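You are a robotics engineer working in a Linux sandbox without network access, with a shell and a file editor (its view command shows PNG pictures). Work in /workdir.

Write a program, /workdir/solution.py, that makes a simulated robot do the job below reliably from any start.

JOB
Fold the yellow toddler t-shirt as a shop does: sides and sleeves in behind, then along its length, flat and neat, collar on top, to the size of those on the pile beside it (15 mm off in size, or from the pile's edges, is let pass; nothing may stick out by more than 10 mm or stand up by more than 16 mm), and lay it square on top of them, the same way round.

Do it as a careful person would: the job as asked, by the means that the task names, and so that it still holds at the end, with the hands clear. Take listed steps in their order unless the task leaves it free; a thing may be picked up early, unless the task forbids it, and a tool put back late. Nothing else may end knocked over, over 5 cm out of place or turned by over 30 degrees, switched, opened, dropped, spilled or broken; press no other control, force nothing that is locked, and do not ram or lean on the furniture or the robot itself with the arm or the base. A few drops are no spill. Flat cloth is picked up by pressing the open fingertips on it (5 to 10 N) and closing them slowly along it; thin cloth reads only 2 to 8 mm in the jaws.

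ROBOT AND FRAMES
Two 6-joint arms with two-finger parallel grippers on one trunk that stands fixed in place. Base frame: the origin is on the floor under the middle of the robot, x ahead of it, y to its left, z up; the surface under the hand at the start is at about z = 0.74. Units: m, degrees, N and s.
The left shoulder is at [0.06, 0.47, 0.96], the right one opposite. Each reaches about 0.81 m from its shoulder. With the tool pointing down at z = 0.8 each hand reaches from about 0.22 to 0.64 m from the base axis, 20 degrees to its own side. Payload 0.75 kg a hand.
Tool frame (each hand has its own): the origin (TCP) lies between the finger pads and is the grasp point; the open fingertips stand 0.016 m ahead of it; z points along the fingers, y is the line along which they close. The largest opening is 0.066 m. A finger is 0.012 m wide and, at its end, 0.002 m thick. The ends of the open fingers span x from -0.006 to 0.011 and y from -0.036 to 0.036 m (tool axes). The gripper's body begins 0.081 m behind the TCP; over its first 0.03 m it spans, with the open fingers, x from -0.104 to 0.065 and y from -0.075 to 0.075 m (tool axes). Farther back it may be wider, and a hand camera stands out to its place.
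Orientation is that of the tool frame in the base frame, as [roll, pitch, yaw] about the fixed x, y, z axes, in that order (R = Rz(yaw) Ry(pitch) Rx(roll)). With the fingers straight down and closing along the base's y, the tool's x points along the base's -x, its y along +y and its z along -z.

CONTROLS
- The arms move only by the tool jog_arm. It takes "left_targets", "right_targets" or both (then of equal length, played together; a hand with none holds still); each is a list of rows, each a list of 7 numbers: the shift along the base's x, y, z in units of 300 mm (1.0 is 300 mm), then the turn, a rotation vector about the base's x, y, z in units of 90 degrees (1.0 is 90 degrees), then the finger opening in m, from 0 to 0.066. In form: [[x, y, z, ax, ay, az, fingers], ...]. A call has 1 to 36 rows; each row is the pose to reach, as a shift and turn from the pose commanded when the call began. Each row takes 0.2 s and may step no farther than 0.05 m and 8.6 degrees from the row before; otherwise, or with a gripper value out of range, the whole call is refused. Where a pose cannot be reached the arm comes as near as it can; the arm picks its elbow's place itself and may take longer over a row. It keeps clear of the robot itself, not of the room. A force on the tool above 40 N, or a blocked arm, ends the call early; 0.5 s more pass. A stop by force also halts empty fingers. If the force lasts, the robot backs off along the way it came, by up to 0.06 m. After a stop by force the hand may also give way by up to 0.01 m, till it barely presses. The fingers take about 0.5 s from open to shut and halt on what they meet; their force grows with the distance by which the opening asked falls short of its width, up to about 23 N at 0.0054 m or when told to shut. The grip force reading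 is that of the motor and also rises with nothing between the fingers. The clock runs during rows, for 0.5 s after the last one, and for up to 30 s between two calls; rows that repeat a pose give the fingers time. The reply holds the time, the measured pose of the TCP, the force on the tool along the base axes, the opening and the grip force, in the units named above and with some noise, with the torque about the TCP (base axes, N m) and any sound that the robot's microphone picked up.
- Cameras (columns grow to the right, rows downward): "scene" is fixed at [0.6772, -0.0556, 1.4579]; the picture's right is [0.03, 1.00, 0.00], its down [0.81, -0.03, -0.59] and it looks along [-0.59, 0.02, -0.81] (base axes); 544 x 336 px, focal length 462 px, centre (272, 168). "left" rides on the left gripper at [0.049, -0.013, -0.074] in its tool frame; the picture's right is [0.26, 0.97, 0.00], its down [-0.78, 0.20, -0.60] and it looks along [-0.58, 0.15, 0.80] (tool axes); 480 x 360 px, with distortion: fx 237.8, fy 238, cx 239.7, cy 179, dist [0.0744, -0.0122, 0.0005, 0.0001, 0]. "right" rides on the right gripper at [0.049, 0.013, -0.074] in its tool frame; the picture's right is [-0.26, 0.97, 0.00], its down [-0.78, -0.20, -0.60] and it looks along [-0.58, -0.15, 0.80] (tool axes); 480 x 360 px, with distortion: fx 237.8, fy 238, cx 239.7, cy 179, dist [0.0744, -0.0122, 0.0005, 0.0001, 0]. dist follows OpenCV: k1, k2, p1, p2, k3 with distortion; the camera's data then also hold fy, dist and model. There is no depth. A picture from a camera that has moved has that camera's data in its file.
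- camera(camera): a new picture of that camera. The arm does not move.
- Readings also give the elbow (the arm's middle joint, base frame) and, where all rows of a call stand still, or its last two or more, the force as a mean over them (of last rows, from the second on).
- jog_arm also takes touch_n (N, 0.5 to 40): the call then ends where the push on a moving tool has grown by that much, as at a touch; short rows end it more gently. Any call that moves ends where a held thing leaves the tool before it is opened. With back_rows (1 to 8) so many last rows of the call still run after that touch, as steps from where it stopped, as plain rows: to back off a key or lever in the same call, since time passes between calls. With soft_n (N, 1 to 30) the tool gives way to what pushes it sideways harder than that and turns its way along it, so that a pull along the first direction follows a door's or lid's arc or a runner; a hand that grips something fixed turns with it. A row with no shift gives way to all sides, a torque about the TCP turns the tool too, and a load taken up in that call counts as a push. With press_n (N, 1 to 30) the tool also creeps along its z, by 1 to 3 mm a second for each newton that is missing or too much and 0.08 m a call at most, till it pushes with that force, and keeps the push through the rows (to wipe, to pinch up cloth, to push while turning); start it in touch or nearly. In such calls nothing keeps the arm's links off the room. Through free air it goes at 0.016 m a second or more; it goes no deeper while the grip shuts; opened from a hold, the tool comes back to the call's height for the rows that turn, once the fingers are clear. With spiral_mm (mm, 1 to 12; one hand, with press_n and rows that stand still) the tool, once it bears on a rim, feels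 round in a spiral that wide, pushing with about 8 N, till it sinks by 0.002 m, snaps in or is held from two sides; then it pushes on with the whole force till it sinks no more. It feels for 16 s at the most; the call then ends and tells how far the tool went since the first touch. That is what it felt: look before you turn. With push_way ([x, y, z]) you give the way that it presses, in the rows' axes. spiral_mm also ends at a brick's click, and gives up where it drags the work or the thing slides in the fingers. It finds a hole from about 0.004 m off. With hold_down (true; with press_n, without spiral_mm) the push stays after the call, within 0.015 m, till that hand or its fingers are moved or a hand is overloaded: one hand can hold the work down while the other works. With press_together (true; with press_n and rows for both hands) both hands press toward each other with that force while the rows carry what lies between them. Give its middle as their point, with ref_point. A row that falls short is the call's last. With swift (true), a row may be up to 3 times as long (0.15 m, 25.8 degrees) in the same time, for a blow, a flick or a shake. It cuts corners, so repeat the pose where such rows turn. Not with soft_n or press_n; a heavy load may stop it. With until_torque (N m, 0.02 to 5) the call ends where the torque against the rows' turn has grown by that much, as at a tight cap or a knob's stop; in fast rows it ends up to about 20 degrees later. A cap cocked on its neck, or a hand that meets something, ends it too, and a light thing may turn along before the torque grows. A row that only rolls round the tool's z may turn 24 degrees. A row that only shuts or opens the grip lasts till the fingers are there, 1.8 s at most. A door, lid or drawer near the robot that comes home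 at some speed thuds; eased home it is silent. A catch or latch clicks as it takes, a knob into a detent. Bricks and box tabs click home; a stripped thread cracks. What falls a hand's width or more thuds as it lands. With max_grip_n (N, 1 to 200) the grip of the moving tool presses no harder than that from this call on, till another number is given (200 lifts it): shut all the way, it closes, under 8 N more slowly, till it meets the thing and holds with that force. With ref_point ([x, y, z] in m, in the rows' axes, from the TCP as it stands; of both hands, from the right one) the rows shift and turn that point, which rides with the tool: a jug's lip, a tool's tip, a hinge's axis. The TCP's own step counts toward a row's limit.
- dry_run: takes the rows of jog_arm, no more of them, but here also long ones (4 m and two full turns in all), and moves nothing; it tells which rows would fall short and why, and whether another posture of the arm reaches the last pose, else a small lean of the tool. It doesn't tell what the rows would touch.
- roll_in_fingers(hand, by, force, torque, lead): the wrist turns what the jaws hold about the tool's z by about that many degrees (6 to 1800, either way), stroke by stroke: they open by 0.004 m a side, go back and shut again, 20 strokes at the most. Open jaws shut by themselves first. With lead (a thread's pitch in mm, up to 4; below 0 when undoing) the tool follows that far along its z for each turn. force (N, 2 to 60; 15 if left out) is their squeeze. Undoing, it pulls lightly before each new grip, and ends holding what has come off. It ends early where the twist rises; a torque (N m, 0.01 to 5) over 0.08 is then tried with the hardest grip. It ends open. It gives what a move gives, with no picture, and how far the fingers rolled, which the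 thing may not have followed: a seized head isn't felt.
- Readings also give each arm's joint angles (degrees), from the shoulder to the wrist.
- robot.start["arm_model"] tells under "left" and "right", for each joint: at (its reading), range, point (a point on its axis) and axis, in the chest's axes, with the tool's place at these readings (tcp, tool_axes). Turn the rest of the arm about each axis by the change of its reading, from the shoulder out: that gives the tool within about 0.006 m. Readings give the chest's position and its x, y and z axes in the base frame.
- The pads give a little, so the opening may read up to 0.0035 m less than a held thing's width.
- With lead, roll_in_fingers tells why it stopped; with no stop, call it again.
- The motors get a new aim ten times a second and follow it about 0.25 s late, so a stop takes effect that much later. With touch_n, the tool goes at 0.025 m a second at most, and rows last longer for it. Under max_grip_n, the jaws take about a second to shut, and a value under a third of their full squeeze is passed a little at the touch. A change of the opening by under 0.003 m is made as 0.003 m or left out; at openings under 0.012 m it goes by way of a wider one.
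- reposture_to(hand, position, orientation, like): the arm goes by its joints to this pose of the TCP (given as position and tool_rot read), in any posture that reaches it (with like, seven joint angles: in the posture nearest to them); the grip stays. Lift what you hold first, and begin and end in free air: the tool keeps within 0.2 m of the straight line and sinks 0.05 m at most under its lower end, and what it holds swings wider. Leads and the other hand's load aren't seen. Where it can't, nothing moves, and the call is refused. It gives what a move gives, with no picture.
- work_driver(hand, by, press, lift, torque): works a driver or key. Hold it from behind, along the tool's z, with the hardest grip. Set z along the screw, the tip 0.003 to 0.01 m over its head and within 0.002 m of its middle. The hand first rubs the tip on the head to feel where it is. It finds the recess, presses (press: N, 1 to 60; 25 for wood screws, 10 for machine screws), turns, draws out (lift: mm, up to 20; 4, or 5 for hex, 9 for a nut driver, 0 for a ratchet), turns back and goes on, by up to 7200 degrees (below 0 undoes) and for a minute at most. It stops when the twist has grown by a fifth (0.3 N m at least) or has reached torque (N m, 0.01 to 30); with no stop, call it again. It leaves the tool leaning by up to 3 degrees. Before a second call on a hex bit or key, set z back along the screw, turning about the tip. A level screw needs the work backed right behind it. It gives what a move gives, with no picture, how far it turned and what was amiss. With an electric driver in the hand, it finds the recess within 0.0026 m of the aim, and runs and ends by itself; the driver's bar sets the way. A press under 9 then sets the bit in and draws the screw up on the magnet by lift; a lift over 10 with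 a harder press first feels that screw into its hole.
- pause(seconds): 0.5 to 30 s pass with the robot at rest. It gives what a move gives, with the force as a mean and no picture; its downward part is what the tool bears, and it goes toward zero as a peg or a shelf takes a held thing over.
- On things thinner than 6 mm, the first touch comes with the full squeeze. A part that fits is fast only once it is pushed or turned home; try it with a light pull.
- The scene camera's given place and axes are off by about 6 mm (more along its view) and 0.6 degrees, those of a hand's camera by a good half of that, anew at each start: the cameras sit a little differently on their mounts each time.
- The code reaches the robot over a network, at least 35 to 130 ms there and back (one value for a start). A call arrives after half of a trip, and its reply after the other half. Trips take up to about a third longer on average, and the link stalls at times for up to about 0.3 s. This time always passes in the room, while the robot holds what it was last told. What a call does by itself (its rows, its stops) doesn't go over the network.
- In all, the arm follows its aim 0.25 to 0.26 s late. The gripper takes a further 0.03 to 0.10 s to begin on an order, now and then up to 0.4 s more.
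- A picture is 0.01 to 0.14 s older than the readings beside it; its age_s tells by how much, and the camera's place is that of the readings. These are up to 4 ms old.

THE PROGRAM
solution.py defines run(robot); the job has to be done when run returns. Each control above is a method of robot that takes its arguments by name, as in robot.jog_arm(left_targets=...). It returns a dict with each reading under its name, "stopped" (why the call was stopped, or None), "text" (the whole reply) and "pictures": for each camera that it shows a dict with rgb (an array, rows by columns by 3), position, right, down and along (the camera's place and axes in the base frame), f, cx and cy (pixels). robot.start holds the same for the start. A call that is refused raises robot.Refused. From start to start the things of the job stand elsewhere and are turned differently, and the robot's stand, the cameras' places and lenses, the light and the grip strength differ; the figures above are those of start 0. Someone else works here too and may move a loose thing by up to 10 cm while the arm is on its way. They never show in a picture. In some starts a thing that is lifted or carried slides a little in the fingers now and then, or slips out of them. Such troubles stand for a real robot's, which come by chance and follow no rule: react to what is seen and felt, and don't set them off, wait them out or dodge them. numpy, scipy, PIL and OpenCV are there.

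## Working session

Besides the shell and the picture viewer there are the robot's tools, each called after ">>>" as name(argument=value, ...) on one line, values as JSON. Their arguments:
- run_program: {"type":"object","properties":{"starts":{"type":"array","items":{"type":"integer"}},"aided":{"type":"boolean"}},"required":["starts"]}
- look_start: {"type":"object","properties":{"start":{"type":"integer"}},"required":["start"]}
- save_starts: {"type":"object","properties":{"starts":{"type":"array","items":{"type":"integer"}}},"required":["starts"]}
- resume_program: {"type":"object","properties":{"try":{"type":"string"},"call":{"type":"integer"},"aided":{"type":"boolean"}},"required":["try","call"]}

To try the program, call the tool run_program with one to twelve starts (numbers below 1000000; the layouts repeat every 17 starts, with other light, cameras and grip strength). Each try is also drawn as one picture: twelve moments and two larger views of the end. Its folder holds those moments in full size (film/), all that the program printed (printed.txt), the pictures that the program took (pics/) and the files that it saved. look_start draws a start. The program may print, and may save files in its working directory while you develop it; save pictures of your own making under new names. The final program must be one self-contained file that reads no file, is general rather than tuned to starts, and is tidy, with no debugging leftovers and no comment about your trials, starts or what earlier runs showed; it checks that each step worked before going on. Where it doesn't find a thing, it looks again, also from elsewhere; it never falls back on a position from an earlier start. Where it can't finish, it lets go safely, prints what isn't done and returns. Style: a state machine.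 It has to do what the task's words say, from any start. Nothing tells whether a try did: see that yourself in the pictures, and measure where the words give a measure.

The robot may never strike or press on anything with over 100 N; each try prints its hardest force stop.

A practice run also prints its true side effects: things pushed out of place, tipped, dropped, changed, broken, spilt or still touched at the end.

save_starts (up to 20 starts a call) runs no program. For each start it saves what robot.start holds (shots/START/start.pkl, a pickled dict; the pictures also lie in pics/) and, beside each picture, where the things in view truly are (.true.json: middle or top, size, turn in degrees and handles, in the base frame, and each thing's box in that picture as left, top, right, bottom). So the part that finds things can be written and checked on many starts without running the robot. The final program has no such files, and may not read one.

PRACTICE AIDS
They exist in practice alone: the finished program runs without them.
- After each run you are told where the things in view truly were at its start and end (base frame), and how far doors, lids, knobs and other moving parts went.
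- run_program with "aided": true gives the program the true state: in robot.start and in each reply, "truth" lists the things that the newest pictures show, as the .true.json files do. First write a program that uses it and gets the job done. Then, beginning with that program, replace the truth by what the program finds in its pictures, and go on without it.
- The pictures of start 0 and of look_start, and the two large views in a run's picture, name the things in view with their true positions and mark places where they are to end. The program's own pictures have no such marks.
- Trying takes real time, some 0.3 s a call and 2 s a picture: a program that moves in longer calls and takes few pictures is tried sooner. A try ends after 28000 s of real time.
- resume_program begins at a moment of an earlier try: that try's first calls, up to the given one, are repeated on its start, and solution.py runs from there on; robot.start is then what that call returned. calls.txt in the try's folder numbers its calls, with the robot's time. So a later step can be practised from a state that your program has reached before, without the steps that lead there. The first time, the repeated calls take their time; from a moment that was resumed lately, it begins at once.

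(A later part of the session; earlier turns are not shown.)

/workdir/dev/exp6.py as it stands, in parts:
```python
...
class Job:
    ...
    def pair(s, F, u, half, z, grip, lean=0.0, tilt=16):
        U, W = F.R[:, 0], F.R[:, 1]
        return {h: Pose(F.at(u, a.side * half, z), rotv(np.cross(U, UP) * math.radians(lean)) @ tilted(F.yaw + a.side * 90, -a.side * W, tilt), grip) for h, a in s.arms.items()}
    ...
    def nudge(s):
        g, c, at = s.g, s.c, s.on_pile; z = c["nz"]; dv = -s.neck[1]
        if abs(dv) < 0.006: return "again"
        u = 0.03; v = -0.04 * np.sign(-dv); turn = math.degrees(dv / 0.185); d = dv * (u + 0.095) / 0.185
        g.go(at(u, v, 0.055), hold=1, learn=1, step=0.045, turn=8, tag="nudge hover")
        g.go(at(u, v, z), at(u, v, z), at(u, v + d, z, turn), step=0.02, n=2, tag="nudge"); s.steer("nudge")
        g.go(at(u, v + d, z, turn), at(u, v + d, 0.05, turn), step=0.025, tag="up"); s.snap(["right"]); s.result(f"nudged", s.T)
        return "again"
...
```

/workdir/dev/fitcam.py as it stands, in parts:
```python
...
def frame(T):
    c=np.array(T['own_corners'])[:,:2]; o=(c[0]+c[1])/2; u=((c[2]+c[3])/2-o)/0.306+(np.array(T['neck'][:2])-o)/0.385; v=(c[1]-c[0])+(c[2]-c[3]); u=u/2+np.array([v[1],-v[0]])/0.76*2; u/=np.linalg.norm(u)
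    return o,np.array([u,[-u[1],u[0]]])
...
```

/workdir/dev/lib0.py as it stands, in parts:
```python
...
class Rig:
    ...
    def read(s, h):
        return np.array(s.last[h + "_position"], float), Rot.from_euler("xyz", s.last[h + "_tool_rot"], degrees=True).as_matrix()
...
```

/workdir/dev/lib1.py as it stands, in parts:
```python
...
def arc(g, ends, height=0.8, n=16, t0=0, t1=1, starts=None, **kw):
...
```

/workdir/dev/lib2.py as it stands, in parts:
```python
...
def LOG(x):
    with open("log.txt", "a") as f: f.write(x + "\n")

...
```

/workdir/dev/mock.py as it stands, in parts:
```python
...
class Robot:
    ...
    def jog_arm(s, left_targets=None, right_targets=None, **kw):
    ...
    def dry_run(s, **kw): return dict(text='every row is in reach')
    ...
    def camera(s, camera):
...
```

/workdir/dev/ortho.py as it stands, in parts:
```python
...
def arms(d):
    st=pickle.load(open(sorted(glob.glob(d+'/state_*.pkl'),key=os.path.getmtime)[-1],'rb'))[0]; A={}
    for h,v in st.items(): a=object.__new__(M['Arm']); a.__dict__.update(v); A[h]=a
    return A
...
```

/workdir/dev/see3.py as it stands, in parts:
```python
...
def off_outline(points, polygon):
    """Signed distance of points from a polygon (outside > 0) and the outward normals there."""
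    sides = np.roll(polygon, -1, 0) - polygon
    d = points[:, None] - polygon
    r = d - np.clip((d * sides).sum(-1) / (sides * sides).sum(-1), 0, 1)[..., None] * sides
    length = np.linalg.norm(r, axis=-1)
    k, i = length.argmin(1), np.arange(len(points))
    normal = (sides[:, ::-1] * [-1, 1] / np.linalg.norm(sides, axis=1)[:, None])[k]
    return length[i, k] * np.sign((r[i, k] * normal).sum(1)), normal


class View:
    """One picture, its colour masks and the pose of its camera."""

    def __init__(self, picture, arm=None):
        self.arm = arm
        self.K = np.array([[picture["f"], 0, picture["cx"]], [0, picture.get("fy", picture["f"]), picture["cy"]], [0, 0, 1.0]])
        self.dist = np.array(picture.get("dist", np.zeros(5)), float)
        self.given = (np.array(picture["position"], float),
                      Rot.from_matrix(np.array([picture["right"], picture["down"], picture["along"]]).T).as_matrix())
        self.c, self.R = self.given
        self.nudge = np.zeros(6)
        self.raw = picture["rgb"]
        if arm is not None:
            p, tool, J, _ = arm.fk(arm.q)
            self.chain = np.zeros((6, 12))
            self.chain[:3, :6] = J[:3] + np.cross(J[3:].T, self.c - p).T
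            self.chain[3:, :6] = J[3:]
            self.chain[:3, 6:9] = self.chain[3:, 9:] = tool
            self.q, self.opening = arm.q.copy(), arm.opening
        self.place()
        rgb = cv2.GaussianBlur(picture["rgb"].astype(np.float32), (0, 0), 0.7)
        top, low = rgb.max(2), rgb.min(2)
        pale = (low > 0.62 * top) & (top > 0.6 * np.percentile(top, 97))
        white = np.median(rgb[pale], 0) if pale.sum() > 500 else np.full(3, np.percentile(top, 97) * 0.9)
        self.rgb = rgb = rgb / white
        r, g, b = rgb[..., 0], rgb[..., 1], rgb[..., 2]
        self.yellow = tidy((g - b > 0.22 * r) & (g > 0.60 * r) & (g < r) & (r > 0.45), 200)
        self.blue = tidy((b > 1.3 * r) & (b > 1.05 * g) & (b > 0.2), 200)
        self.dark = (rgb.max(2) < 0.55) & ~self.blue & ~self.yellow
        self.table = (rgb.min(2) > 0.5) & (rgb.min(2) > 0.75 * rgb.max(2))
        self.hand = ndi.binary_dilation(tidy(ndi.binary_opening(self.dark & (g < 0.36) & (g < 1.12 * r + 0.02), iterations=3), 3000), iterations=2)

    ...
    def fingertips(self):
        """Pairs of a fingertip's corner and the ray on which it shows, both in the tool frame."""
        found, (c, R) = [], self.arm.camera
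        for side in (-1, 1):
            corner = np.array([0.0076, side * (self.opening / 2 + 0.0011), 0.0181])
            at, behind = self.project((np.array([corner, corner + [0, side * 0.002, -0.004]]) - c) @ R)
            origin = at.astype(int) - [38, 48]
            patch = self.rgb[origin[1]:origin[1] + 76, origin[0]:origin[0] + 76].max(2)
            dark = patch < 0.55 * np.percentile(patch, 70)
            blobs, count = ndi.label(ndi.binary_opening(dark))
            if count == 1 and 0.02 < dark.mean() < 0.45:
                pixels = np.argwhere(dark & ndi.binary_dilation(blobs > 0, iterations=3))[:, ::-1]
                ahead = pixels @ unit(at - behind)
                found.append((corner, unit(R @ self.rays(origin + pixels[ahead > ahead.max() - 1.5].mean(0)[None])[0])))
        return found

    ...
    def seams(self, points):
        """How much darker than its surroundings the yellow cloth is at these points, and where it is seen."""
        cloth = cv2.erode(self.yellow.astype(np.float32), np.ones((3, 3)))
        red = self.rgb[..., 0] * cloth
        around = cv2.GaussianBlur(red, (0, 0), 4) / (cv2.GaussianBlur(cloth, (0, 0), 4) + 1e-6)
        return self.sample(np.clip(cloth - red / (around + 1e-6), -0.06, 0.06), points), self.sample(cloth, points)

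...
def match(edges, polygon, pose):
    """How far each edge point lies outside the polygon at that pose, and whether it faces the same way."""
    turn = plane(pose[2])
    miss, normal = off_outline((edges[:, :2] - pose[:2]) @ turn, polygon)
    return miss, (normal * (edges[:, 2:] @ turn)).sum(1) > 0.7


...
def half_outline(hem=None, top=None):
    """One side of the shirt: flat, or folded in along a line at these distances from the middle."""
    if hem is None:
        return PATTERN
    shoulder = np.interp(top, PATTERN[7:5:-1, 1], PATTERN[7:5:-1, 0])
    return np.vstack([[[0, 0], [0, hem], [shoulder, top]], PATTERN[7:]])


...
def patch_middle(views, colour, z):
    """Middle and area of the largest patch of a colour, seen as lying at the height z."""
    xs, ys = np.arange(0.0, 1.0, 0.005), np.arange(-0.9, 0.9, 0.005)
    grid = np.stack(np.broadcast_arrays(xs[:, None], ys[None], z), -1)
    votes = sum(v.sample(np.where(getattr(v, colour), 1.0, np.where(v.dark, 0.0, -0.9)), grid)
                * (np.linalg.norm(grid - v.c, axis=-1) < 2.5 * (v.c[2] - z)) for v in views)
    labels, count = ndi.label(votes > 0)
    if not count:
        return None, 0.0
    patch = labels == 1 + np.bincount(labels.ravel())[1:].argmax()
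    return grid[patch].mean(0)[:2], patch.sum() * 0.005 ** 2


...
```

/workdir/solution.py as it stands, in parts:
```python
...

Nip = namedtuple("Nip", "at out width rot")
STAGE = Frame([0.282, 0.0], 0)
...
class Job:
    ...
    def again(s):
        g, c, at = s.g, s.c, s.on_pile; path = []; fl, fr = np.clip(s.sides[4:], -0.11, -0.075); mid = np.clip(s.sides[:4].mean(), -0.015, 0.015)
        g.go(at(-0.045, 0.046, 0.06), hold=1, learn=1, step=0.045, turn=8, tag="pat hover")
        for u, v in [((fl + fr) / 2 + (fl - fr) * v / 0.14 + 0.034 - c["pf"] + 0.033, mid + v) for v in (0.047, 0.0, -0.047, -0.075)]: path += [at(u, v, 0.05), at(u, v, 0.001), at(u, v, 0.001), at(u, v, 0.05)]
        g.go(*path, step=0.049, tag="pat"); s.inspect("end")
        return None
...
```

```bash
mkdir -p /workdir/dev/final && cd /workdir/dev/final && cat > a_motion.py <<'E'
"""Fold a flat t-shirt as a shop does and lay it on the pile beside it.

The shirt lies face down. It is drawn to where both arms reach it, its sides and sleeves are folded in and
its hem is laid over the collar. The pack is then slid next to the pile, turned over onto it, which brings
the collar on top, and patted flat. Units are metres and, unless a name says otherwise, degrees.
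"""
import copy
import math
from collections import Counter, namedtuple

import cv2
import numpy as np
import scipy.ndimage as ndi
from scipy.spatial.transform import Rotation

UP = np.array([0.0, 0.0, 1.0])
TABLE = 0.74
OPEN = 0.066
TIP = 0.016            # from the TCP to the fingertips
WRIST = 0.200 + TIP    # from the wrist to the fingertips
REACH = 0.591          # from the shoulder to the wrist

# Where the fingertips are, how the tool is turned, its opening and its downward push in N.
Pose = namedtuple("Pose", "tip rot grip push", defaults=(OPEN, 0.0))


# ---------------------------------------------------------------- geometry

def unit(vector):
    return np.asarray(vector, float) / np.linalg.norm(vector)


def rotation(vector):
    return cv2.Rodrigues(np.asarray(vector, float))[0]


def rotation_vector(matrix):
    return Rotation.from_matrix(matrix).as_rotvec()


def about(axis, degrees):
    return rotation(np.multiply(axis, math.radians(degrees)))


def plane(radians):
    return rotation(UP * radians)[:2, :2]


def attitude(yaw, lean=0.0):
    """The tool pointing down with its camera looking along yaw, leant ahead by the given angle."""
    return about(UP, yaw) @ about([0, 1, 0], -lean) @ np.diag([-1.0, 1.0, -1.0])


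def tilt(rot, toward, degrees):
    """Swing the fingers toward a level direction."""
    return about(np.cross(toward, UP), degrees) @ rot


def blend(a, b, share):
    tip, grip, push = (x + (y - x) * share for x, y in ((a.tip, b.tip), (a.grip, b.grip), (a.push, b.push)))
    return Pose(tip, rotation(rotation_vector(b.rot @ a.rot.T) * share) @ a.rot, grip, push)


class Frame:
    """Level axes: u runs along the yaw, v to its left (side 1) or right (side -1), z upward."""

    def __init__(self, origin, yaw, side=1, z=TABLE):
        self.o, self.yaw, self.side = np.array([origin[0], origin[1], z]), yaw, side
        self.axes = about(UP, yaw) * [1, side, 1]
        self.U, self.V = self.axes[:, 0], self.axes[:, 1]
        self.pose = [origin[0], origin[1], math.radians(yaw)]

    @classmethod
    def fitted(cls, fit, side=1, z=TABLE):
        return cls(fit[:2], math.degrees(math.remainder(fit[2], math.tau)), side, z)

    def at(self, u, v, z=0.0):
        return self.o + self.axes @ [u, v, z]

    def local(self, points):
        return (points[..., :2] - self.o[:2]) @ self.axes[:2, :2]

    def place(self, polygon):
        return polygon @ self.axes[:2, :2].T + self.o[:2]

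    def moved(self, u, v, turn=0.0):
        return Frame(self.at(u, v), self.yaw + self.side * turn, self.side, self.o[2])

    def facing(self, side):
        return Frame(self.o, self.yaw, side, self.o[2])


# ---------------------------------------------------------------- arms

class Arm:
    """Kinematics of one arm, with its calibration and what its soft joints lose on the way to a pose."""
    JOINTS = [0, 1, 3, 4, 5, 6]
    SAG = np.radians([0, 0.14, 0.14, 0.6, 0.6, 0])               # per N m of weight
    FRICTION = np.radians([0.24, 0.63, 0.46, 0.12, 0.06, 0.31])
    GIVE = 1 / np.array([200, 250, 200, 65, 65, 16])             # rad per N m

    def __init__(self, name, start):
        self.name, self.side = name, 1 if name == "left" else -1
        model, chest = start["arm_model"][name], np.array(start["chest position"])
        self.q0 = np.radians(model["at"])[self.JOINTS]
        self.limits = np.radians(model["range"])[self.JOINTS]
        self.points = np.array(model["point"])[self.JOINTS] + chest
        self.axes = np.array([unit(axis) for axis in np.array(model["axis"])[self.JOINTS]])
        self.tcp0 = np.array(model["tcp"]) + chest
        self.rot0 = Rotation.from_matrix(np.array(model["tool_axes"]).T).as_matrix()
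        self.shoulder = self.points[1]
        self.offsets, self.mount = np.zeros(6), np.zeros(6)
        self.take(start)
        self.resync(OPEN)
        place, axes = camera_pose(start["pictures"][name])
        self.camera = (self.read_rot.T @ (place - self.read_tcp), self.read_rot.T @ axes)

    def take(self, reply):
        self.q = np.radians(reply[self.name + "_joint angles"])[self.JOINTS]
        self.read_tcp = np.array(reply[self.name + "_position"], float)
        self.read_rot = Rotation.from_euler("xyz", reply[self.name + "_tool_rot"], degrees=True).as_matrix()
        self.opening, self.force = reply[self.name + "_opening"], np.array(reply[self.name + "_ft_force"])

    def resync(self, grip):
        """Go on from where the arm stands."""
        self.stick, self.bias, self.q_goal = np.zeros(6), np.zeros(6), self.q.copy()
        self.sent = self.command(Pose(*self.where(), grip))

    def forward(self, q):
        """The TCP, the tool's rotation, the Jacobian and the torques of the arm's weight."""
        rot, shift, points, axes = np.eye(3), np.zeros(3), [], []
        for point, axis, angle in zip(self.points, self.axes, q - self.q0):
            points.append(rot @ point + shift)
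            axes.append(rot @ axis)
            turn = rotation(axis * angle)
            rot, shift = rot @ turn, shift + rot @ (point - turn @ point)
        points, axes, tcp, rot = np.array(points), np.array(axes), rot @ self.tcp0 + shift, rot @ self.rot0
        torques = np.zeros(6)
        for middle, weight, n in (((points[1] + points[2]) / 2, 7.8, 2), ((points[2] + points[4]) / 2, 8.8, 4),
                                  (points[4] + 0.09 * rot[:, 2], 7.8, 6)):
            lever = middle - points[:n]
            torques[:n] += weight * (lever[:, 0] * axes[:n, 1] - lever[:, 1] * axes[:n, 0])
        return tcp, rot, np.vstack([np.cross(axes, tcp - points).T, axes.T]), torques

    def inverse(self, tcp, rot, q):
        """Joint angles near q for a pose of the TCP, and by how much they miss it."""
        weights = np.array([1, 1, 1, 0.2, 0.2, 0.2])
        for _ in range(40):
            at, turned, jacobian, _ = self.forward(q)
            miss = weights * np.r_[tcp - at, cv2.Rodrigues(rot @ turned.T)[0].ravel()]
            if np.linalg.norm(miss) < 1e-4:
                break
            jacobian = jacobian * weights[:, None]
            step = jacobian.T @ np.linalg.solve(jacobian @ jacobian.T + 2e-5 * np.eye(6), miss)
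            q = np.clip(q + step * 0.3 / max(0.3, np.abs(step).max()), *self.limits.T)
        return q, np.linalg.norm(miss)

    def where(self):
        """The calibrated place of the fingertips and rotation of the tool."""
        (tcp0, rot0), (tcp1, rot1) = self.forward(self.q)[:2], self.forward(self.q + self.offsets)[:2]
        rot = rot1 @ rot0.T @ self.read_rot
        return self.read_tcp + tcp1 - tcp0 + TIP * rot[:, 2], rot

    def error(self):
        tip, rot = self.where()
        return np.r_[self.goal.tip - tip, rotation_vector(self.goal.rot @ rot.T)]

    def learn(self, share):
        """Take a share of the present error out of the commands to come."""
        error = self.error()
        self.bias += share * np.r_[error[:3] - np.cross(error[3:], TIP * self.goal.rot[:, 2]), error[3:]]

    def command(self, pose):
        """What to ask of the TCP so that the arm comes to rest at the pose."""
        last = self.q_goal + self.offsets
        q, self.miss = self.inverse(pose.tip - TIP * pose.rot[:, 2], pose.rot, last)
        if self.miss > 0.002: LOG(f"   IK miss {self.name} {self.miss:.4f} {np.degrees(q).round(0)}")  # DEV
        if self.miss > 0.002 and np.abs(q - last).max() > 0.6:
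            q = last
        jacobian, torques = self.forward(q)[2:]
        q = q - self.offsets
        self.stick = np.clip(self.stick + 2 * (q - self.q_goal), -self.FRICTION, self.FRICTION)
        self.q_goal, self.goal = q, pose
        tcp, rot = self.forward(q - self.SAG * torques + self.stick - self.GIVE * jacobian[2] * pose.push)[:2]
        return tcp + self.bias[:3], rotation(self.bias[3:]) @ rot

    def rows(self, path, longest=1.0):
        """The rows of one call along a path, no step longer than that many times the robot's limit."""
        (tcp0, rot0), rows = self.sent, []
        for pose in path:
            tcp, rot = self.command(pose)
            shift, turn = tcp - self.sent[0], rotation_vector(rot @ self.sent[1].T)
            share = 1 / max(1, np.linalg.norm(shift) / 0.049 / longest, np.linalg.norm(turn) / 0.148 / longest)
            tcp, rot = self.sent = self.sent[0] + share * shift, rotation(share * turn) @ self.sent[1]
            row = np.r_[(tcp - tcp0) / 0.3, rotation_vector(rot @ rot0.T) / (math.pi / 2), np.clip(pose.grip, 0, OPEN)]
            rows.append(row.tolist())
        return rows

    def within_reach(self, tip, rot, axis=None):
        """Lean the tool outward (about an axis, if given) till the wrist is in reach."""
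        out = np.cross(tip - self.shoulder, UP)
        axis = unit(out) if axis is None else axis * np.sign(axis @ out)
        for lean in np.arange(0, 60, 0.5):
            leant = about(axis, lean) @ rot
            if np.linalg.norm(tip - WRIST * leant[:, 2] - self.shoulder) <= REACH:
                break
        return leant

    def shifted(self, shift, **changes):
        return self.goal._replace(tip=self.goal.tip + shift, **changes)


class Rig:
    """Both arms and the cameras."""

    def __init__(self, robot):
        self.robot = robot
        self.arms = [Arm(name, robot.start) for name in ("left", "right")]
        self.scene = View(robot.start["pictures"]["scene"])

    def other(self, arm):
        return self.arms[arm is self.arms[0]]

    def play(self, paths, learn=0.0):
        """Run a path of poses for each given arm. False if the robot stopped or fell short."""
        count = max(len(path) for path in paths.values())
        size = math.ceil(count / math.ceil(count / 36))
        for k in range(0, count, size):
            reply = self.robot.jog_arm(**{arm.name + "_targets": arm.rows(path[k:k + size]) for arm, path in paths.items()})
            for arm in self.arms:
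                arm.take(reply)
            dev_jog(self, paths, reply)  # DEV
            if reply["stopped"] or "out of reach" in reply["text"]:
                for arm in paths:
                    arm.resync(arm.goal.grip)
                return False
        for arm in paths:
            arm.learn(learn)
        return True

    def go(self, *stages, step=0.045, turn=8.0, rows=1, hold=0, learn=0.0):
        """Move the arms together in straight lines through stages, each a pose for every arm that moves."""
        paths = {arm: [arm.goal] for arm in stages[0]}
        for stage in stages:
            starts, count = {arm: path[-1] for arm, path in paths.items()}, rows
            for arm, goal in stage.items():
                angle = np.degrees(np.linalg.norm(rotation_vector(goal.rot @ starts[arm].rot.T)))
                count = max(count, math.ceil(np.linalg.norm(goal.tip - starts[arm].tip) / step), math.ceil(angle / turn))
            for arm, goal in stage.items():
                paths[arm] += [blend(starts[arm], goal, (k + 1) / count) for k in range(count)]
        paths = {arm: [pose._replace(rot=arm.within_reach(pose.tip, pose.rot)) for pose in path[1:] + path[-1:] * hold]
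                 for arm, path in paths.items()}
        return self.play(paths, learn)

    def hover(self, *stages):
        """Come to rest right at the last stage, ready for close work."""
        return self.go(*stages, hold=1, learn=1) or self.go(stages[-1], hold=1, learn=1)

    def steer(self, arm):
        """Make up for what friction has held the hand back in a level move."""
        bias = arm.bias.copy()
        for _ in range(2):
            error = arm.error() * [1, 1, 0, 0, 0, 1]
            if np.linalg.norm(error[:2]) < 0.0025 and abs(error[5]) < math.radians(1.2):
                break
            arm.bias += error
            self.go({arm: arm.goal}, rows=2)
        arm.bias = bias

    def can_reach(self, arm, poses):
        ghost = copy.copy(arm)
        for pose in poses:
            ghost.command(pose)
            if ghost.miss > 0.002 or ghost.q_goal[4] < math.radians(12):
                return False
        reply = self.robot.dry_run(**{arm.name + "_targets": copy.copy(arm).rows(poses, longest=math.inf)})
        dev_dry(reply)  # DEV
        return "every row is in reach" in reply["text"]

    def see(self, arm=None):
        """A picture from an arm's camera, or from the scene camera."""
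        name = arm.name if arm else "scene"
        reply = self.robot.camera(camera=name)
        dev_pic(arm, name, reply)  # DEV
        return View(reply["pictures"][name], arm, np.zeros(6) if arm else self.scene.nudge)

    def look(self, poses):
        self.go(poses)
        return [self.see(arm) for arm in poses]


E
cat > b_vision.py <<'E'
# ---------------------------------------------------------------- pictures

def camera_pose(picture):
    axes = np.array([picture["right"], picture["down"], picture["along"]]).T
    return np.array(picture["position"], float), Rotation.from_matrix(axes).as_matrix()


def patches(mask, least):
    """The mask without its specks."""
    labels, count = ndi.label(ndi.binary_opening(mask))
    keep = np.bincount(labels.ravel(), minlength=count + 1) >= least
    keep[0] = False
    return keep[labels]


def blur(image, sigma):
    return cv2.GaussianBlur(image.astype(np.float32), (0, 0), sigma)


def level_grid(xs, ys, z):
    return np.stack(np.broadcast_arrays(xs[:, None], ys[None], z), -1)


class View:
    """One picture, its colour masks and the pose of its camera."""

    def __init__(self, picture, arm=None, nudge=np.zeros(6)):
        self.arm, self.nudge, self.given = arm, nudge, camera_pose(picture)
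        self.K = np.array([[picture["f"], 0, picture["cx"]], [0, picture.get("fy", picture["f"]), picture["cy"]], [0, 0, 1.0]])
        self.dist = np.array(picture.get("dist", np.zeros(5)), float)
        if arm:
            self.q, self.opening = arm.q.copy(), arm.opening
            tcp, tool, jacobian, _ = arm.forward(arm.q)
            self.chain = np.zeros((6, 12))    # how the camera moves with the arm's calibration
            self.chain[:3, :6] = jacobian[:3] + np.cross(jacobian[3:].T, self.given[0] - tcp).T
            self.chain[3:, :6] = jacobian[3:]
            self.chain[:3, 6:9] = self.chain[3:, 9:] = tool
        self.place()

        rgb = blur(picture["rgb"], 0.7)
        top, low = rgb.max(2), rgb.min(2)
        pale = (low > 0.62 * top) & (top > 0.6 * np.percentile(top, 97))
        white = np.median(rgb[pale], 0) if pale.sum() > 500 else np.full(3, np.percentile(top, 97) * 0.9)
        self.rgb = rgb = rgb / white
        r, g, b = rgb.transpose(2, 0, 1)
        self.yellow = patches((g - b > 0.22 * r) & (g > 0.60 * r) & (g < r) & (r > 0.45), 200)
        self.blue = patches((b > 1.3 * r) & (b > 1.05 * g) & (b > 0.2), 200)
        self.dark = (rgb.max(2) < 0.55) & ~self.blue & ~self.yellow
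        self.table = (rgb.min(2) > 0.5) & (rgb.min(2) > 0.75 * rgb.max(2))
        black = ndi.binary_opening(self.dark & (g < 0.36) & (g < 1.12 * r + 0.02), iterations=3)
        self.hand = ndi.binary_dilation(patches(black, 3000), iterations=2)

    def place(self):
        """Update the camera's pose from the arm's calibration."""
        c, rot = self.given
        if self.arm:
            tcp0, rot0 = self.arm.forward(self.q)[:2]
            tcp1, rot1 = self.arm.forward(self.q + self.arm.offsets)[:2]
            c = tcp1 + rot1 @ (rot0.T @ (c - tcp0) + self.arm.mount[:3])
            rot = rot1 @ rotation(self.arm.mount[3:]) @ rot0.T @ rot
        self.c, self.rot = c + self.nudge[:3], rotation(self.nudge[3:]) @ rot

    def rays(self, pixels):
        if not len(pixels):
            return np.zeros((0, 3))
        flat = cv2.undistortPointsIter(pixels.reshape(-1, 1, 2).astype(float), self.K, self.dist, None, None, (3, 20, 1e-8))
        return np.c_[flat.reshape(-1, 2), np.ones(len(pixels))]

    def hit(self, rays, z):
        rays = rays @ self.rot.T
        return self.c + rays * ((z - self.c[2]) / np.minimum(rays[:, 2], -1e-3))[:, None]

    def project(self, points):
        """Pixels of points given in the camera's axes."""
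        flat = points[..., :2] / np.maximum(points[..., 2:], 1e-3)
        r2 = np.minimum((flat * flat).sum(-1, keepdims=True), 4)
        return flat * (1 + self.dist[0] * r2 + self.dist[1] * r2 * r2) * self.K[[0, 1], [0, 1]] + self.K[:2, 2]

    def sample(self, image, grid):
        """What an image of this view holds at a grid of points in the room."""
        pixels = self.project((grid - self.c) @ self.rot).astype(np.float32)
        return cv2.remap(image.astype(np.float32), pixels[..., 0], pixels[..., 1], cv2.INTER_LINEAR)

    def border(self, mask, tone, ground):
        """Rays through the border of a mask where the ground lies beyond it, and rays a pixel farther along it."""
        contours = cv2.findContours(mask.astype(np.uint8), cv2.RETR_EXTERNAL, cv2.CHAIN_APPROX_NONE)[0]
        if not contours:
            return np.zeros((2, 0, 3))
        at = np.concatenate([contour[::2, 0] for contour in contours])
        gy, gx = np.gradient(blur(mask, 2))
        out = -np.c_[gx[at[:, 1], at[:, 0]], gy[at[:, 1], at[:, 0]]]
        out /= np.linalg.norm(out, axis=1)[:, None] + 1e-9
        line = (at[:, None] + np.arange(-4, 5.1, 0.5)[None, :, None] * out[:, None]).astype(np.float32)
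        profile = cv2.remap(tone, line[..., 0], line[..., 1], cv2.INTER_LINEAR)
        inner, outer = profile[:, :3].mean(1)[:, None], profile[:, -3:].mean(1)[:, None]
        shift = 0.5 * np.clip((profile - outer) / np.maximum(inner - outer, 1e-3), 0, 1).sum(1) - 4.25
        good = cv2.remap(ground.astype(np.uint8), line[:, -4:, 0], line[:, -4:, 1], cv2.INTER_NEAREST).all(1)
        good &= (line.min(1) > 1).all(1) & (line.max(1) < np.array(mask.shape[::-1]) - 2).all(1)
        edge, along = (at + shift[:, None] * out)[good], out[good, ::-1] * [-1, 1]
        return np.array([self.rays(edge), self.rays(edge + along)])

    def yellow_border(self, on_pile=False):
        ground = ~(self.hand | self.yellow) if on_pile else self.table
        return self.border(self.yellow, self.rgb[..., 1] - self.rgb[..., 2], ground)

    def blue_border(self):
        r, g, b = self.rgb.transpose(2, 0, 1)
        return self.border(self.blue, b - (r + g) / 2, ~(self.hand | self.yellow | self.blue) & (r < 1.4 * b))

    def edges(self, border, z, radius):
        """Rows of x, y and the outward normal along a border that is rounded about the height z."""
        points, ahead = self.hit(border[0], z), self.hit(border[1], z)
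        normal = (ahead - points)[:, 1::-1] * [-1, 1]
        normal /= np.linalg.norm(normal, axis=1)[:, None] + 1e-12
        slant = ((points - self.c)[:, :2] * normal).sum(1) / (self.c[2] - z)
        rows = np.c_[points[:, :2] - normal * radius * (np.hypot(1, slant) - 1)[:, None], normal]
        return rows[np.linalg.norm(points - self.c, axis=1) < 3 * (self.c[2] - z)]

    def fingertips(self):
        """Pairs of a fingertip's corner and the ray on which it shows, both in the tool frame."""
        found, (c, rot) = [], self.arm.camera
        for side in (-1, 1):
            corner = np.array([0.0076, side * (self.opening / 2 + 0.0011), 0.0181])
            at, behind = self.project((np.array([corner, corner + [0, side * 0.002, -0.004]]) - c) @ rot)
            origin = at.astype(int) - [38, 48]
            patch = self.rgb[origin[1]:origin[1] + 76, origin[0]:origin[0] + 76].max(2)
            dark = patch < 0.55 * np.percentile(patch, 70)
            blobs, count = ndi.label(ndi.binary_opening(dark))
            if count == 1 and 0.02 < dark.mean() < 0.45:
                pixels = np.argwhere(dark & ndi.binary_dilation(blobs > 0, iterations=3))[:, ::-1]
                ahead = pixels @ unit(at - behind)
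                end = origin + pixels[ahead > ahead.max() - 1.5].mean(0)
                found.append((corner, unit(rot @ self.rays(end[None])[0])))
        return found

    def seams(self, grid):
        """How much darker than its surroundings the yellow cloth is at these points, and where it is seen."""
        cloth = cv2.erode(self.yellow.astype(np.float32), np.ones((3, 3)))
        red = self.rgb[..., 0] * cloth
        around = blur(red, 4) / (blur(cloth, 4) + 1e-6)
        return self.sample(np.clip(cloth - red / (around + 1e-6), -0.06, 0.06), grid), self.sample(cloth, grid)


def yellow_edges(views, cloth):
    return np.concatenate([view.edges(view.yellow_border(), TABLE + cloth.height, cloth.radius) for view in views])


def blue_edges(views, top):
    return np.concatenate([view.edges(view.blue_border(), top - 0.009, 0.008) for view in views])


def near(edges, point, radius):
    return edges[np.linalg.norm(edges[:, :2] - point[:2], axis=1) < radius]


def largest_patch(views, colour, z):
    """Middle and area of the largest patch of a colour, seen as lying at the height z."""
    grid = level_grid(np.arange(0.0, 1.0, 0.005), np.arange(-0.9, 0.9, 0.005), z)
    votes = sum(view.sample(np.where(getattr(view, colour), 1.0, np.where(view.dark, 0.0, -0.9)), grid)
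                * (np.linalg.norm(grid - view.c, axis=-1) < 2.5 * (view.c[2] - z)) for view in views)
    labels, count = ndi.label(votes > 0)
    if not count:
        return np.zeros(2), 0.0
    patch = labels == 1 + np.bincount(labels.ravel())[1:].argmax()
    return grid[patch].mean(0)[:2], patch.sum() * 0.005 ** 2


def relief(views, frame):
    """Heights over a frame, from where the views' textures agree. Returns u, v and the height as grids."""
    steps = np.arange(-0.12, 0.12, 0.004 / 3)
    grid = level_grid(steps, steps, 0.0)
    ground, textures = grid @ frame.axes.T + frame.o, []
    for view in views:
        tone = np.log(view.rgb.mean(2) + 0.04)
        detail = blur(tone, 0.6) - blur(tone, 3)
        textures.append((view, detail / np.sqrt(blur(detail ** 2, 3) + 1e-5), ~ndi.binary_dilation(view.hand, iterations=4)))
    heights, scores = np.arange(-0.009, 0.066, 0.0015), []
    for z in heights:
        free = np.array([view.sample(mask, ground + z * UP) > 0.99 for view, _, mask in textures])
        tones = np.array([view.sample(detail, ground + z * UP) for view, detail, _ in textures]) * free
        pairs = free.sum(0) * (free.sum(0) - 1)
        scores.append(blur(tones.sum(0) ** 2 - (tones ** 2).sum(0), 4) / (blur(pairs, 4) + 1))
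    scores = ndi.gaussian_filter1d(np.array(scores), 1, axis=0)
    return grid[..., 0], grid[..., 1], np.where(scores.max(0) > 0.15, heights[scores.argmax(0)], np.nan)


def find_collar(views, frame, z):
    """Where the neck's seams show near the frame's far end: how clearly, the collar's u and v, and its turn."""
    cell, half = 0.001, 75
    us, vs = np.arange(-0.06, 0.2, cell), np.arange(-0.14, 0.14, cell)
    seen = [view.seams(level_grid(us, vs, z) @ frame.axes.T + frame.o) for view in views]
    front, back = np.linspace(-0.055, 0.055, 50), np.linspace(-0.036, 0.036, 20)
    seams = [np.c_[-0.059 + 11.5 * front ** 2 + 500 * front ** 4, front], np.c_[-0.016 + 2.5 * back ** 2, back]]
    found = []
    for turn in range(-15, 16, 3):
        stamp = np.zeros((2 * half + 1,) * 2, np.float32)
        lines = [np.round((seam @ plane(math.radians(turn)).T / cell + half)[:, ::-1] * 8).astype(np.int32) for seam in seams]
        cv2.polylines(stamp, lines, False, 1, 1, shift=3)
        stamp = blur(stamp / stamp.sum(), 1.5)
        dark, cover = (sum(cv2.matchTemplate(pair[k], stamp, cv2.TM_CCORR) for pair in seen) for k in (0, 1))
        _, score, _, (j, i) = cv2.minMaxLoc(dark / np.maximum(cover, 1.0))
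        found.append((score, us[i + half], vs[j + half], turn))
    return max(found)


# ---------------------------------------------------------------- outlines

# Half outline of a flat toddler t-shirt: along it from the hem, and across from its middle.
PATTERN = np.array([[0, 0], [0, 150.3], [233, 150.4], [217, 188], [298.5, 239.4], [311, 225.7], [350, 155.4], [389.4, 61.8],
                    [400.5, 50.3], [389.3, 27.7], [385.7, 0]]) / 1000
LENGTH, NECK, HEM_CORNER, CUFF = PATTERN[8, 0], PATTERN[10, 0], PATTERN[1, 1], PATTERN[4, 1]
# Half outlines, in shares of length and width, of a folded shirt: on the pile, and face down as it is made.
FOLDED = np.array([[-0.5, 0], [-0.487, 0.29], [-0.455, 0.445], [-0.395, 0.48], [0.335, 0.5], [0.4, 0.43], [0.447, 0.315],
                   [0.5, 0.265], [0.47, 0.15], [0.46, 0]])
PACKED = np.array([[-0.5, 0], [-0.5, 0.44], [-0.46, 0.5], [0.41, 0.5], [0.43, 0.45], [0.45, 0.33], [0.5, 0.28],
                   [0.455, 0.15], [0.44, 0]])


def joined(left, right):
    return np.vstack([left, right[-2:0:-1] * [1, -1]])


def half_outline(hem=None, top=None):
    """One side of the shirt: flat, or folded in along a line at these distances from the middle."""
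    if hem is None:
        return PATTERN
    shoulder = np.interp(top, PATTERN[7:5:-1, 1], PATTERN[7:5:-1, 0])
    return np.vstack([[[0, 0], [0, hem], [shoulder, top]], PATTERN[7:]])


def strip_outline(left_hem, left_top, right_hem, right_top, short):
    """The shirt with both sides in, less a length at its lower end."""
    polygon = joined(half_outline(left_hem, left_top), half_outline(right_hem, right_top))
    polygon[polygon[:, 0] == 0, 0] = short
    return polygon


def pack_outline(length, width):
    return joined(PACKED, PACKED) * [length, width]


def pile_outline(length, width):
    return joined(FOLDED, FOLDED) * [length, width]


def off_outline(points, polygon):
    """Signed distance of points from a polygon (outside > 0) and the outward normals there."""
    sides = np.roll(polygon, -1, 0) - polygon
    gaps = points[:, None] - polygon
    gaps = gaps - np.clip((gaps * sides).sum(-1) / (sides * sides).sum(-1), 0, 1)[..., None] * sides
    lengths = np.linalg.norm(gaps, axis=-1)
    point, side = np.arange(len(points)), lengths.argmin(1)
    normal = (sides[:, ::-1] * [-1, 1] / np.linalg.norm(sides, axis=1)[:, None])[side]
    return lengths[point, side] * np.sign((gaps[point, side] * normal).sum(1)), normal


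def match(edges, polygon, pose):
    """How far each edge point lies outside the polygon at that pose, and whether it faces the same way."""
    turn = plane(pose[2])
    miss, normal = off_outline((edges[:, :2] - pose[:2]) @ turn, polygon)
    return miss, (normal * (edges[:, 2:] @ turn)).sum(1) > 0.7


def fit_outline(edges, shape, guess, slack, search=0.0):
    """Fit x, y, yaw (radians) and the sizes of shape(*sizes) to edge points, after a search of shifts
    up to the given one. Returns them with the edge points that agree."""
    guess, slack = np.array(guess, float), np.array(slack, float)
    fit = guess.copy()
    if len(edges) < 10:
        return fit, edges[:0]
    if search:
        few = edges[::1 + len(edges) // 80]
        steps = np.arange(-round(search / 0.008), round(search / 0.008) + 1) * 0.008
        shifts = np.stack(np.meshgrid(steps, steps, [0], [0]), -1).reshape(-1, 4)
        miss, same = match((few - shifts[:, None]).reshape(-1, 4), shape(*fit[3:]), fit)
        score = (same * np.exp(-(miss / 0.007) ** 2)).reshape(len(shifts), -1).mean(1)
        fit[:2] += shifts[np.argmax(score - 0.05 * (shifts ** 2).sum(1) / search ** 2), :2]
    for width in (0.015, 0.012, 0.008, 0.006, 0.004, 0.004, 0.003):
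        miss, same = match(edges, shape(*fit[3:]), fit)
        changes = [match(edges, shape(*other[3:]), other)[0] - miss for other in fit + 1e-5 * np.eye(len(fit))]
        slopes = np.clip(np.array(changes).T / 1e-5, -2, 2)
        weight = same * (1 + (miss / width) ** 2) ** -2 / (0.004 ** 2 + width ** 2)
        fit -= np.linalg.solve(slopes.T @ (slopes * weight[:, None]) + np.diag(slack ** -2),
                               slopes.T @ (miss * weight) + (fit - guess) / slack ** 2)
    miss, same = match(edges, shape(*fit[3:]), fit)
    return fit, edges[same & (abs(miss) < 0.004)]


def fit_pile(edges, middle, area):
    """Fit a folded shirt of about that area, which may be turned any way."""
    edges, side = near(edges, middle, 0.18), math.sqrt(area)
    yaw = np.angle(((edges[:, 2] + 1j * edges[:, 3]) ** 4).sum()) / 4
    fits = [fit_outline(edges, pile_outline, [*middle, yaw + k * math.pi / 2, 1.1 * side, side], [0.05, 0.05, 0.2, 0.01, 0.01])
            for k in (0, 1, -1, 2)]
    scores = [np.exp(-(match(good, pile_outline(*fit[3:]), fit)[0] / 0.002) ** 2).sum() for fit, good in fits]
    LOG(f"    turns {np.round(scores)} side {side:.3f}")  # DEV
    return fits[np.argmax(scores)]


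def rough_pose(views, polygon, yaws):
    """The pose (x, y, yaw in radians) at which a shirt's outline best covers the yellow, and how well it does."""
    cell, half, middle = 0.01, 32, np.array([LENGTH / 2, 0])
    xs, ys = np.arange(-0.1, 1.1, cell), np.arange(-0.8, 0.8, cell)
    votes = sum(view.sample(np.where(view.yellow, 1.0, np.where(view.dark, 0.0, -1.0)), level_grid(xs, ys, TABLE)) for view in views)
    votes, found = np.clip(votes, -1.5, 1.5).astype(np.float32), []
    for yaw in np.radians(yaws):
        stamp, shape = np.zeros((2 * half + 1,) * 2, np.float32), (polygon - middle) @ plane(yaw).T
        cv2.fillPoly(stamp, [np.round((shape[:, ::-1] / cell + half) * 8).astype(np.int32)], 1, shift=3)
        _, score, _, (j, i) = cv2.minMaxLoc(cv2.matchTemplate(votes, stamp / stamp.sum(), cv2.TM_CCORR))
        found.append((score, [*([xs[i + half], ys[j + half]] - plane(yaw) @ middle), yaw]))
    score, pose = max(found)
    return pose, score


ARM_SPREAD = np.r_[np.radians([1.0, 0.6, 0.6, 3.0, 1.5, 2.0]), [0.003] * 3, np.radians([0.3] * 3)]
HAND_SPREAD = np.r_[[0.001] * 3, np.radians([0.15] * 3)]
SCENE_SPREAD = np.r_[[0.008] * 3, np.radians([0.7] * 3)]


def calibrate(sightings, arms):
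    """Fit the flat shirt's pose in each sighting (views and a rough pose) together with the errors of the arms'
    joints and of the cameras. Returns the last pose and the share of its border points that agree."""
    polygon, poses = joined(PATTERN, PATTERN), np.array([pose for _, pose in sightings], float)
    views = [(k, view, view.yellow_border()[0, ::2]) for k, (group, _) in enumerate(sightings) for view in group]
    tips = [(view.arm, *tip) for _, view, _ in views if view.arm and view.opening > 0.02 for tip in view.fingertips()]
    first_arm, first_view = poses.size, poses.size + 12 * len(arms)
    spread = np.concatenate([np.ones(first_arm)] + [ARM_SPREAD] * len(arms)
                            + [HAND_SPREAD if view.arm else SCENE_SPREAD for _, view, _ in views])
    for width in (0.03, 0.03, 0.02, 0.015, 0.01, 0.007, 0.005, 0.003, 0.002, 0.002, 0.002, 0.002):
        now = np.concatenate([np.zeros(first_arm)] + [np.r_[arm.offsets, arm.mount] for arm in arms]
                             + [view.nudge for _, view, _ in views])
        normal_matrix, pull, last_misses = np.diag(spread ** -2), -now / spread ** 2, []
        for n, (k, view, rays) in enumerate(views):
            view.place()
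            points, turn = view.hit(rays, TABLE + 0.003), plane(poses[k, 2])
            lever, sight = points[:, :2] - poses[k, :2], points - view.c
            miss, out = off_outline(lever @ turn, polygon)
            out = out @ turn.T
            shift = np.c_[out, -(out * sight[:, :2]).sum(1) / sight[:, 2]]
            twist = np.c_[shift, np.cross(sight, shift)]
            slopes = np.zeros((len(points), len(spread)))
            slopes[:, 3 * k:3 * k + 3] = np.c_[-out, out[:, 0] * lever[:, 1] - out[:, 1] * lever[:, 0]]
            slopes[:, first_view + 6 * n:][:, :6] = twist
            if view.arm:
                slopes[:, first_arm + 12 * arms.index(view.arm):][:, :12] = twist @ view.chain
            noise = 0.0015 + np.linalg.norm(sight, axis=1) * np.linalg.norm(shift, axis=1) / view.K[0, 0]
            weight = (noise ** 2 + width ** 2) ** -1 * (1 + (miss / (1.5 * width)) ** 2) ** -2
            normal_matrix += slopes.T @ (slopes * weight[:, None])
            pull -= slopes.T @ (miss * weight)
            if k == len(poses) - 1:
                last_misses += abs(miss[abs(miss) < 0.1]).tolist()
        for arm, corner, ray in tips:
            ray, sight = rotation(arm.mount[3:]) @ ray, corner - arm.camera[0] - arm.mount[:3]
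            across = np.eye(3) - np.outer(ray, ray)
            miss, slopes = across @ sight, np.c_[across, np.cross(np.eye(3), sight).T]
            weight = 0.001 ** -2 * (1 + miss @ miss / (0.7 * width) ** 2) ** -2
            k = first_arm + 12 * arms.index(arm) + 6
            normal_matrix[k:k + 6, k:k + 6] += weight * slopes.T @ slopes
            pull[k:k + 6] += weight * slopes.T @ miss
        step = np.linalg.solve(normal_matrix, pull)
        poses += step[:first_arm].reshape(-1, 3)
        for arm, change in zip(arms, step[first_arm:first_view].reshape(-1, 12)):
            arm.offsets, arm.mount = arm.offsets + change[:6], arm.mount + change[6:]
        for (_, view, _), change in zip(views, step[first_view:].reshape(-1, 6)):
            view.nudge = view.nudge + change
    return poses[-1], sum(miss < 0.004 for miss in last_misses) / max(len(last_misses), 1)


E
```

```text
(no output)
```

```bash
cd /workdir/dev/final && python3 - <<'E'
s=open('b_vision.py').read()
old=s[s.index('def fit_pile(edges, middle, area):'):s.index('def rough_pose(')]
new='''def fit_pile(edges, middle):
    """Fit a folded shirt that may be turned any way."""
    edges = near(edges, middle, 0.18)
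    yaw = np.angle(((edges[:, 2] + 1j * edges[:, 3]) ** 4).sum()) / 4
    fits = [fit_outline(edges, pile_outline, [*middle, yaw + k * math.pi / 2, *FOLDED_SIZE], [0.05, 0.05, 0.2, 0.01, 0.01])
            for k in (0, 1, -1, 2)]
    scores = [np.exp(-(match(good, pile_outline(*fit[3:]), fit)[0] / 0.002) ** 2).sum() for fit, good in fits]
    LOG(f"    turns {np.round(scores)}")  # DEV
    return fits[np.argmax(scores)]


'''
s=s.replace(old,new).replace('''                   [0.455, 0.15], [0.44, 0]])
''','''                   [0.455, 0.15], [0.44, 0]])
FOLDED_SIZE = (0.195, 0.176)    # roughly; the pile is measured
''')
open('b_vision.py','w').write(s)
E
cat > c_job.py <<'E'
# ---------------------------------------------------------------- pinching cloth

# By its number of layers: the height and radius of the cloth's edge, how high the fingers wait over it,
# how low they go and how hard they press (N).
Cloth = namedtuple("Cloth", "height radius hover depth force")
FLAT = Cloth(0.003, 0.0, 0.04, 0.002, 8)
STRIP = Cloth(0.006, 0.005, 0.045, 0.002, 7)
PACK = Cloth(0.013, 0.010, 0.06, 0.004, 6)
LEAST_HELD = 0.0008    # opening of jaws that hold cloth


class Nip(namedtuple("Nip", "at out width rot")):
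    """A pinch of an edge: one finger stays on the cloth at a point, the other closes in from outside."""

    @classmethod
    def plan(cls, arm, at, out, width, rot, scoop=4.0):
        rot = tilt(rot, -out, scoop)
        return cls(at, out, width, arm.within_reach(at + 0.025 * out, rot, rot[:, 1]))

    def pose(self, share, z, push=0.0):
        """The hand, open by a share of the width, with its lower fingertip at the height z."""
        across, half = self.rot[:, 1] * np.sign(self.rot[:, 1] @ self.out), self.width * share / 2
        tip = self.at + across * half
        tip[2] = self.at[2] + z + abs(across[2]) * half + 0.006 * abs(self.rot[2, 0])
        return Pose(tip, self.rot, 2 * half, push)


def jaws(nips, share, z, push=0.0):
    return {arm: nip.pose(share, z, push) for arm, nip in nips.items()}


class Hands(Rig):
    """What the hands can do with cloth."""

    def aim(self, nips, cloth, outline=None, search=0.0, choose=lambda edges: edges):
        """Hover over the nips and move each with the outline as its hand's camera sees it there.
        Returns them, and whether every hand recognised the outline."""
        planned, nips, recognised = nips, dict(nips), True
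        for rise in (0.03, 0.0):
            self.hover(jaws(nips, 1, cloth.hover + rise), jaws(nips, 1, cloth.hover))
            moved, recognised = 0.0, True
            for arm, nip in nips.items() if outline is not None else ():
                edges = choose(near(yellow_edges([self.see(arm)], cloth), nip.at, 0.1))
                slack = [0.02, 0.02, 0.12 if search > 0.03 else 0.03]
                fit, good = fit_outline(edges, lambda: outline - planned[arm].at[:2], [*nip.at[:2], 0], slack, search)
                LOG(f"    NEAR {arm.name} {mm(fit[:2] - planned[arm].at[:2])} {math.degrees(fit[2]):.1f} {len(good)}/{len(edges)}")  # DEV
                if len(good) < 18:
                    recognised = False
                    continue
                moved = max(moved, np.linalg.norm(fit[:2] - nip.at[:2]))
                nips[arm] = nip._replace(at=np.r_[fit[:2], TABLE])
            if moved < 0.045:
                break
        return nips, recognised

    def pinch(self, nips, cloth):
        """Press the fingertips down and close them along the cloth. Returns the nips that hold."""
        self.go(jaws(nips, 1, 0.8 * cloth.hover), jaws(nips, 1, 0.014), jaws(nips, 1, cloth.depth),
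                jaws(nips, 1, cloth.depth, 2), step=0.015, turn=7, hold=1)
        for arm in nips:
            give = arm.forward(arm.q)[2][2] ** 2 @ arm.GIVE
            arm.bias[2] += np.clip((arm.force[2] - cloth.force) * give, -0.007, 0.006)
        shares = [1, *np.linspace(1, 0, 9), 0, 0]
        closed = self.play({arm: [nip.pose(share, cloth.depth, 2) for share in shares] for arm, nip in nips.items()})
        for arm in nips:
            arm.bias[2] = 0
        LOG(f"    PINCH {[(arm.name, arm.opening, mm(arm.error()[:3])) for arm in nips]}")  # DEV
        return {arm: nip for arm, nip in nips.items()
                if closed and LEAST_HELD < arm.opening < 0.015 and np.linalg.norm(arm.error()[:2]) < 0.018}

    def take_hold(self, nips, cloth):
        """Pinch at every nip, each time a little deeper in where a hand got nothing. Returns the nips, or None."""
        held = {}
        for _ in range(3):
            held.update(self.pinch(nips, cloth))
            nips = {arm: nip._replace(at=nip.at - 0.004 * nip.out) for arm, nip in nips.items() if arm not in held}
            if not nips:
                return held
            self.go({arm: arm.shifted(0.006 * UP, grip=nip.width, push=0) for arm, nip in nips.items()}, rows=3)
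            self.hover(jaws(nips, 1, cloth.hover))
        if held:
            self.let_go(held, -0.0 * UP, OPEN / 3)
        return None

    def swing(self, arm, tip, rot, rows):
        """Carry the pinched edge over in an arc. False if it was lost."""
        start, path = arm.goal._replace(push=0), []
        radius = np.linalg.norm((tip - start.tip)[:2]) / 2
        for share in np.linspace(0, 1, rows + 1)[1:]:
            at = start.tip + (tip - start.tip) * (1 - math.cos(math.pi * share)) / 2 + 0.8 * radius * math.sin(math.pi * share) * UP
            path.append(Pose(at, arm.within_reach(at, blend(start, Pose(tip, rot), share).rot), 0.0))
        return self.play({arm: path}, learn=0.7) and arm.opening > LEAST_HELD

    def let_go(self, arms, sweep, opening, lead=0.0):
        """Open, brush the cloth off the fingers by a sweep, of which a share goes with the opening, and rise."""
        self.go({arm: arm.shifted(lead * sweep, grip=opening, push=0) for arm in arms}, rows=2)
        rest = (1 - lead) * sweep
        self.go({arm: arm.shifted(rest) for arm in arms}, {arm: arm.shifted(rest + 0.06 * UP) for arm in arms}, step=0.03, rows=3)

    def pair(self, frame, u, half, z, grip=0.0, push=0.0):
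        """Both hands side by side on a frame's axis, closing along it."""
        left = frame.facing(1)
        return {arm: Pose(left.at(u, arm.side * half, z), tilt(attitude(frame.yaw + 90 * arm.side), -arm.side * left.V, 16), grip, push)
                for arm in self.arms}

    def look_down(self, x, y, z, yaw, lean):
        """Pictures from both hands, held as each other's mirror image."""
        return self.look({arm: Pose(np.array([x, arm.side * y, z]), attitude(-arm.side * yaw, lean)) for arm in self.arms})

    def look_over(self, arm, frame, spots, z):
        """Pictures from over a frame, the camera looking across it."""
        rot = tilt(attitude(frame.yaw - 90 * frame.side), frame.V, 12)
        return [self.look({arm: Pose(np.r_[frame.at(u, v)[:2], z + 0.19], rot)})[0] for u, v in spots]


# ---------------------------------------------------------------- the job

# Places (x, y, z, yaw, lean) from which both hands look for the shirt.
FIRST_TOUR = [(0.42, 0.13, 1.10, 0, 0), (0.34, 0.14, 0.95, 25, -10), (0.42, 0.17, 1.02, 75, 5), (0.50, 0.17, 0.95, 35, 15)]
SHORT_TOUR = [(0.55, 0.15, 0.95, 20, 10), (0.36, 0.14, 1.0, 0, -5)]
WIDE_TOUR = [(0.40, 0.30, 1.10, -30, 0), (0.45, 0.15, 1.12, 0, 10), (0.34, 0.20, 1.10, 0, -10)]
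STAGE = Frame([0.282, 0.0], 0)    # the hem's middle, when both arms reach all of the shirt

SHIRT_THICKNESS = 0.02    # folded
ROUNDING = 0.008          # a folded shirt is this much larger than its top shows
HEM_GATHER, SLEEVE_GATHER, STRIP_GATHER, PACK_GATHER = 0.023, 0.025, 0.020, 0.030    # cloth taken into the jaws
HEM_SLACK = 0.008         # an edge is laid this much short of its mirror image in the fold line
SLEEVE_SLACK = (0.010, 0.015)    # the same for the first sleeve and the second
FOLD_SLACK = 0.0185       # the same for the hem in the fold along the length
SHEAR = 0.011             # by which the layers slide on each other as the pack is turned over
PACK_GRIP = -0.010        # where along the pack it is taken, from its middle
LANDING = (0.003, 0.008)  # the pack is aimed this much ahead of and beyond the pile's middle
LANDING_LEAN = 45
PAT_DEPTH, PAT_INSET = 0.004, 0.020
EDGE_LIMIT, STICK_OUT_LIMIT, STAND_UP_LIMIT = 0.015, 0.010, 0.016

STEPS = ["the sides are not folded in", "the shirt is not folded along its length", "the shirt is not on the pile"]


class GiveUp(Exception):
    pass


class Job:
    """The state machine. Each state is a method that does one step, checks it and returns the next state."""

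    def __init__(self, robot):
        self.hands = Hands(robot)
        self.arms = self.hands.arms
        self.tries = Counter()
        self.undone = list(STEPS)
        self.sightings = []                           # of the flat shirt, for the calibration
        self.folds = {arm: () for arm in self.arms}   # distances of each side's fold line from the middle
        self.stray = None                             # a corner (u, v) that is neither flat nor folded in
        self.shirt = self.pack = self.pile = None     # frames at the shirt's hem and the others' middles
        self.smooth = True
        self.carrier = self.arms[1]                   # the arm on the pile's side
        self.size = self.pack_size = np.array(FOLDED_SIZE)
        self.pile_top = TABLE + 2 * SHIRT_THICKNESS
        self.nip = None                               # the carrier's hold on the pack
        self.pats = []

    def run(self):
        state = self.survey
        try:
            while state:
                LOG(f"== {state.__name__}")  # DEV
                state = state()
        except (GiveUp, self.hands.robot.Refused) as reason:
            print("Giving up:", reason)
        self.retire()
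        print("Not done: " + "; ".join(self.undone) + "." if self.undone else "The shirt lies folded on the pile.")

    def attempt(self, step, most):
        """Count a try at a step, and give up when there have been too many."""
        self.tries[step] += 1
        if self.tries[step] > most:
            raise GiveUp(f"could not {step}")
        return self.tries[step]

    def retire(self):
        """Put down whatever is held and lift the hands clear."""
        holding = [arm for arm in self.arms if arm.goal.grip < 0.003 and arm.opening > LEAST_HELD]
        if holding:
            self.hands.go({arm: arm.shifted(min(self.pile_top + 0.02 - arm.goal.tip[2], 0) * UP) for arm in holding}, step=0.02)
            self.hands.let_go(holding, 0.01 * UP, OPEN / 2)
        self.hands.go({arm: arm.shifted(max(1.0 - arm.goal.tip[2], 0) * UP, grip=OPEN, push=0) for arm in self.arms})

    # ------------------------------------------------------------ finding things

    def outline(self, changes={}):
        folds = {**self.folds, **changes}
        return joined(*(half_outline(*folds[arm]) for arm in self.arms))

    def find_shirt(self, views, tour):
        """Find the shirt as it is folded so far. While it is flat, the arms are calibrated on it."""
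        flat = not any(self.folds.values())
        yaws = np.arange(-180, 180, 4) if flat else self.shirt.yaw + np.arange(-40, 41, 4)
        for places in (tour, WIDE_TOUR):
            views = views + [view for place in places for view in self.hands.look_down(*place)]
            pose, cover = rough_pose(views, self.outline(), yaws)
            if cover > 0.5:
                break
            views.append(self.hands.see())
        else:
            raise GiveUp("the yellow shirt is not to be seen")
        if flat:
            before = [(arm.offsets, arm.mount) for arm in self.arms]
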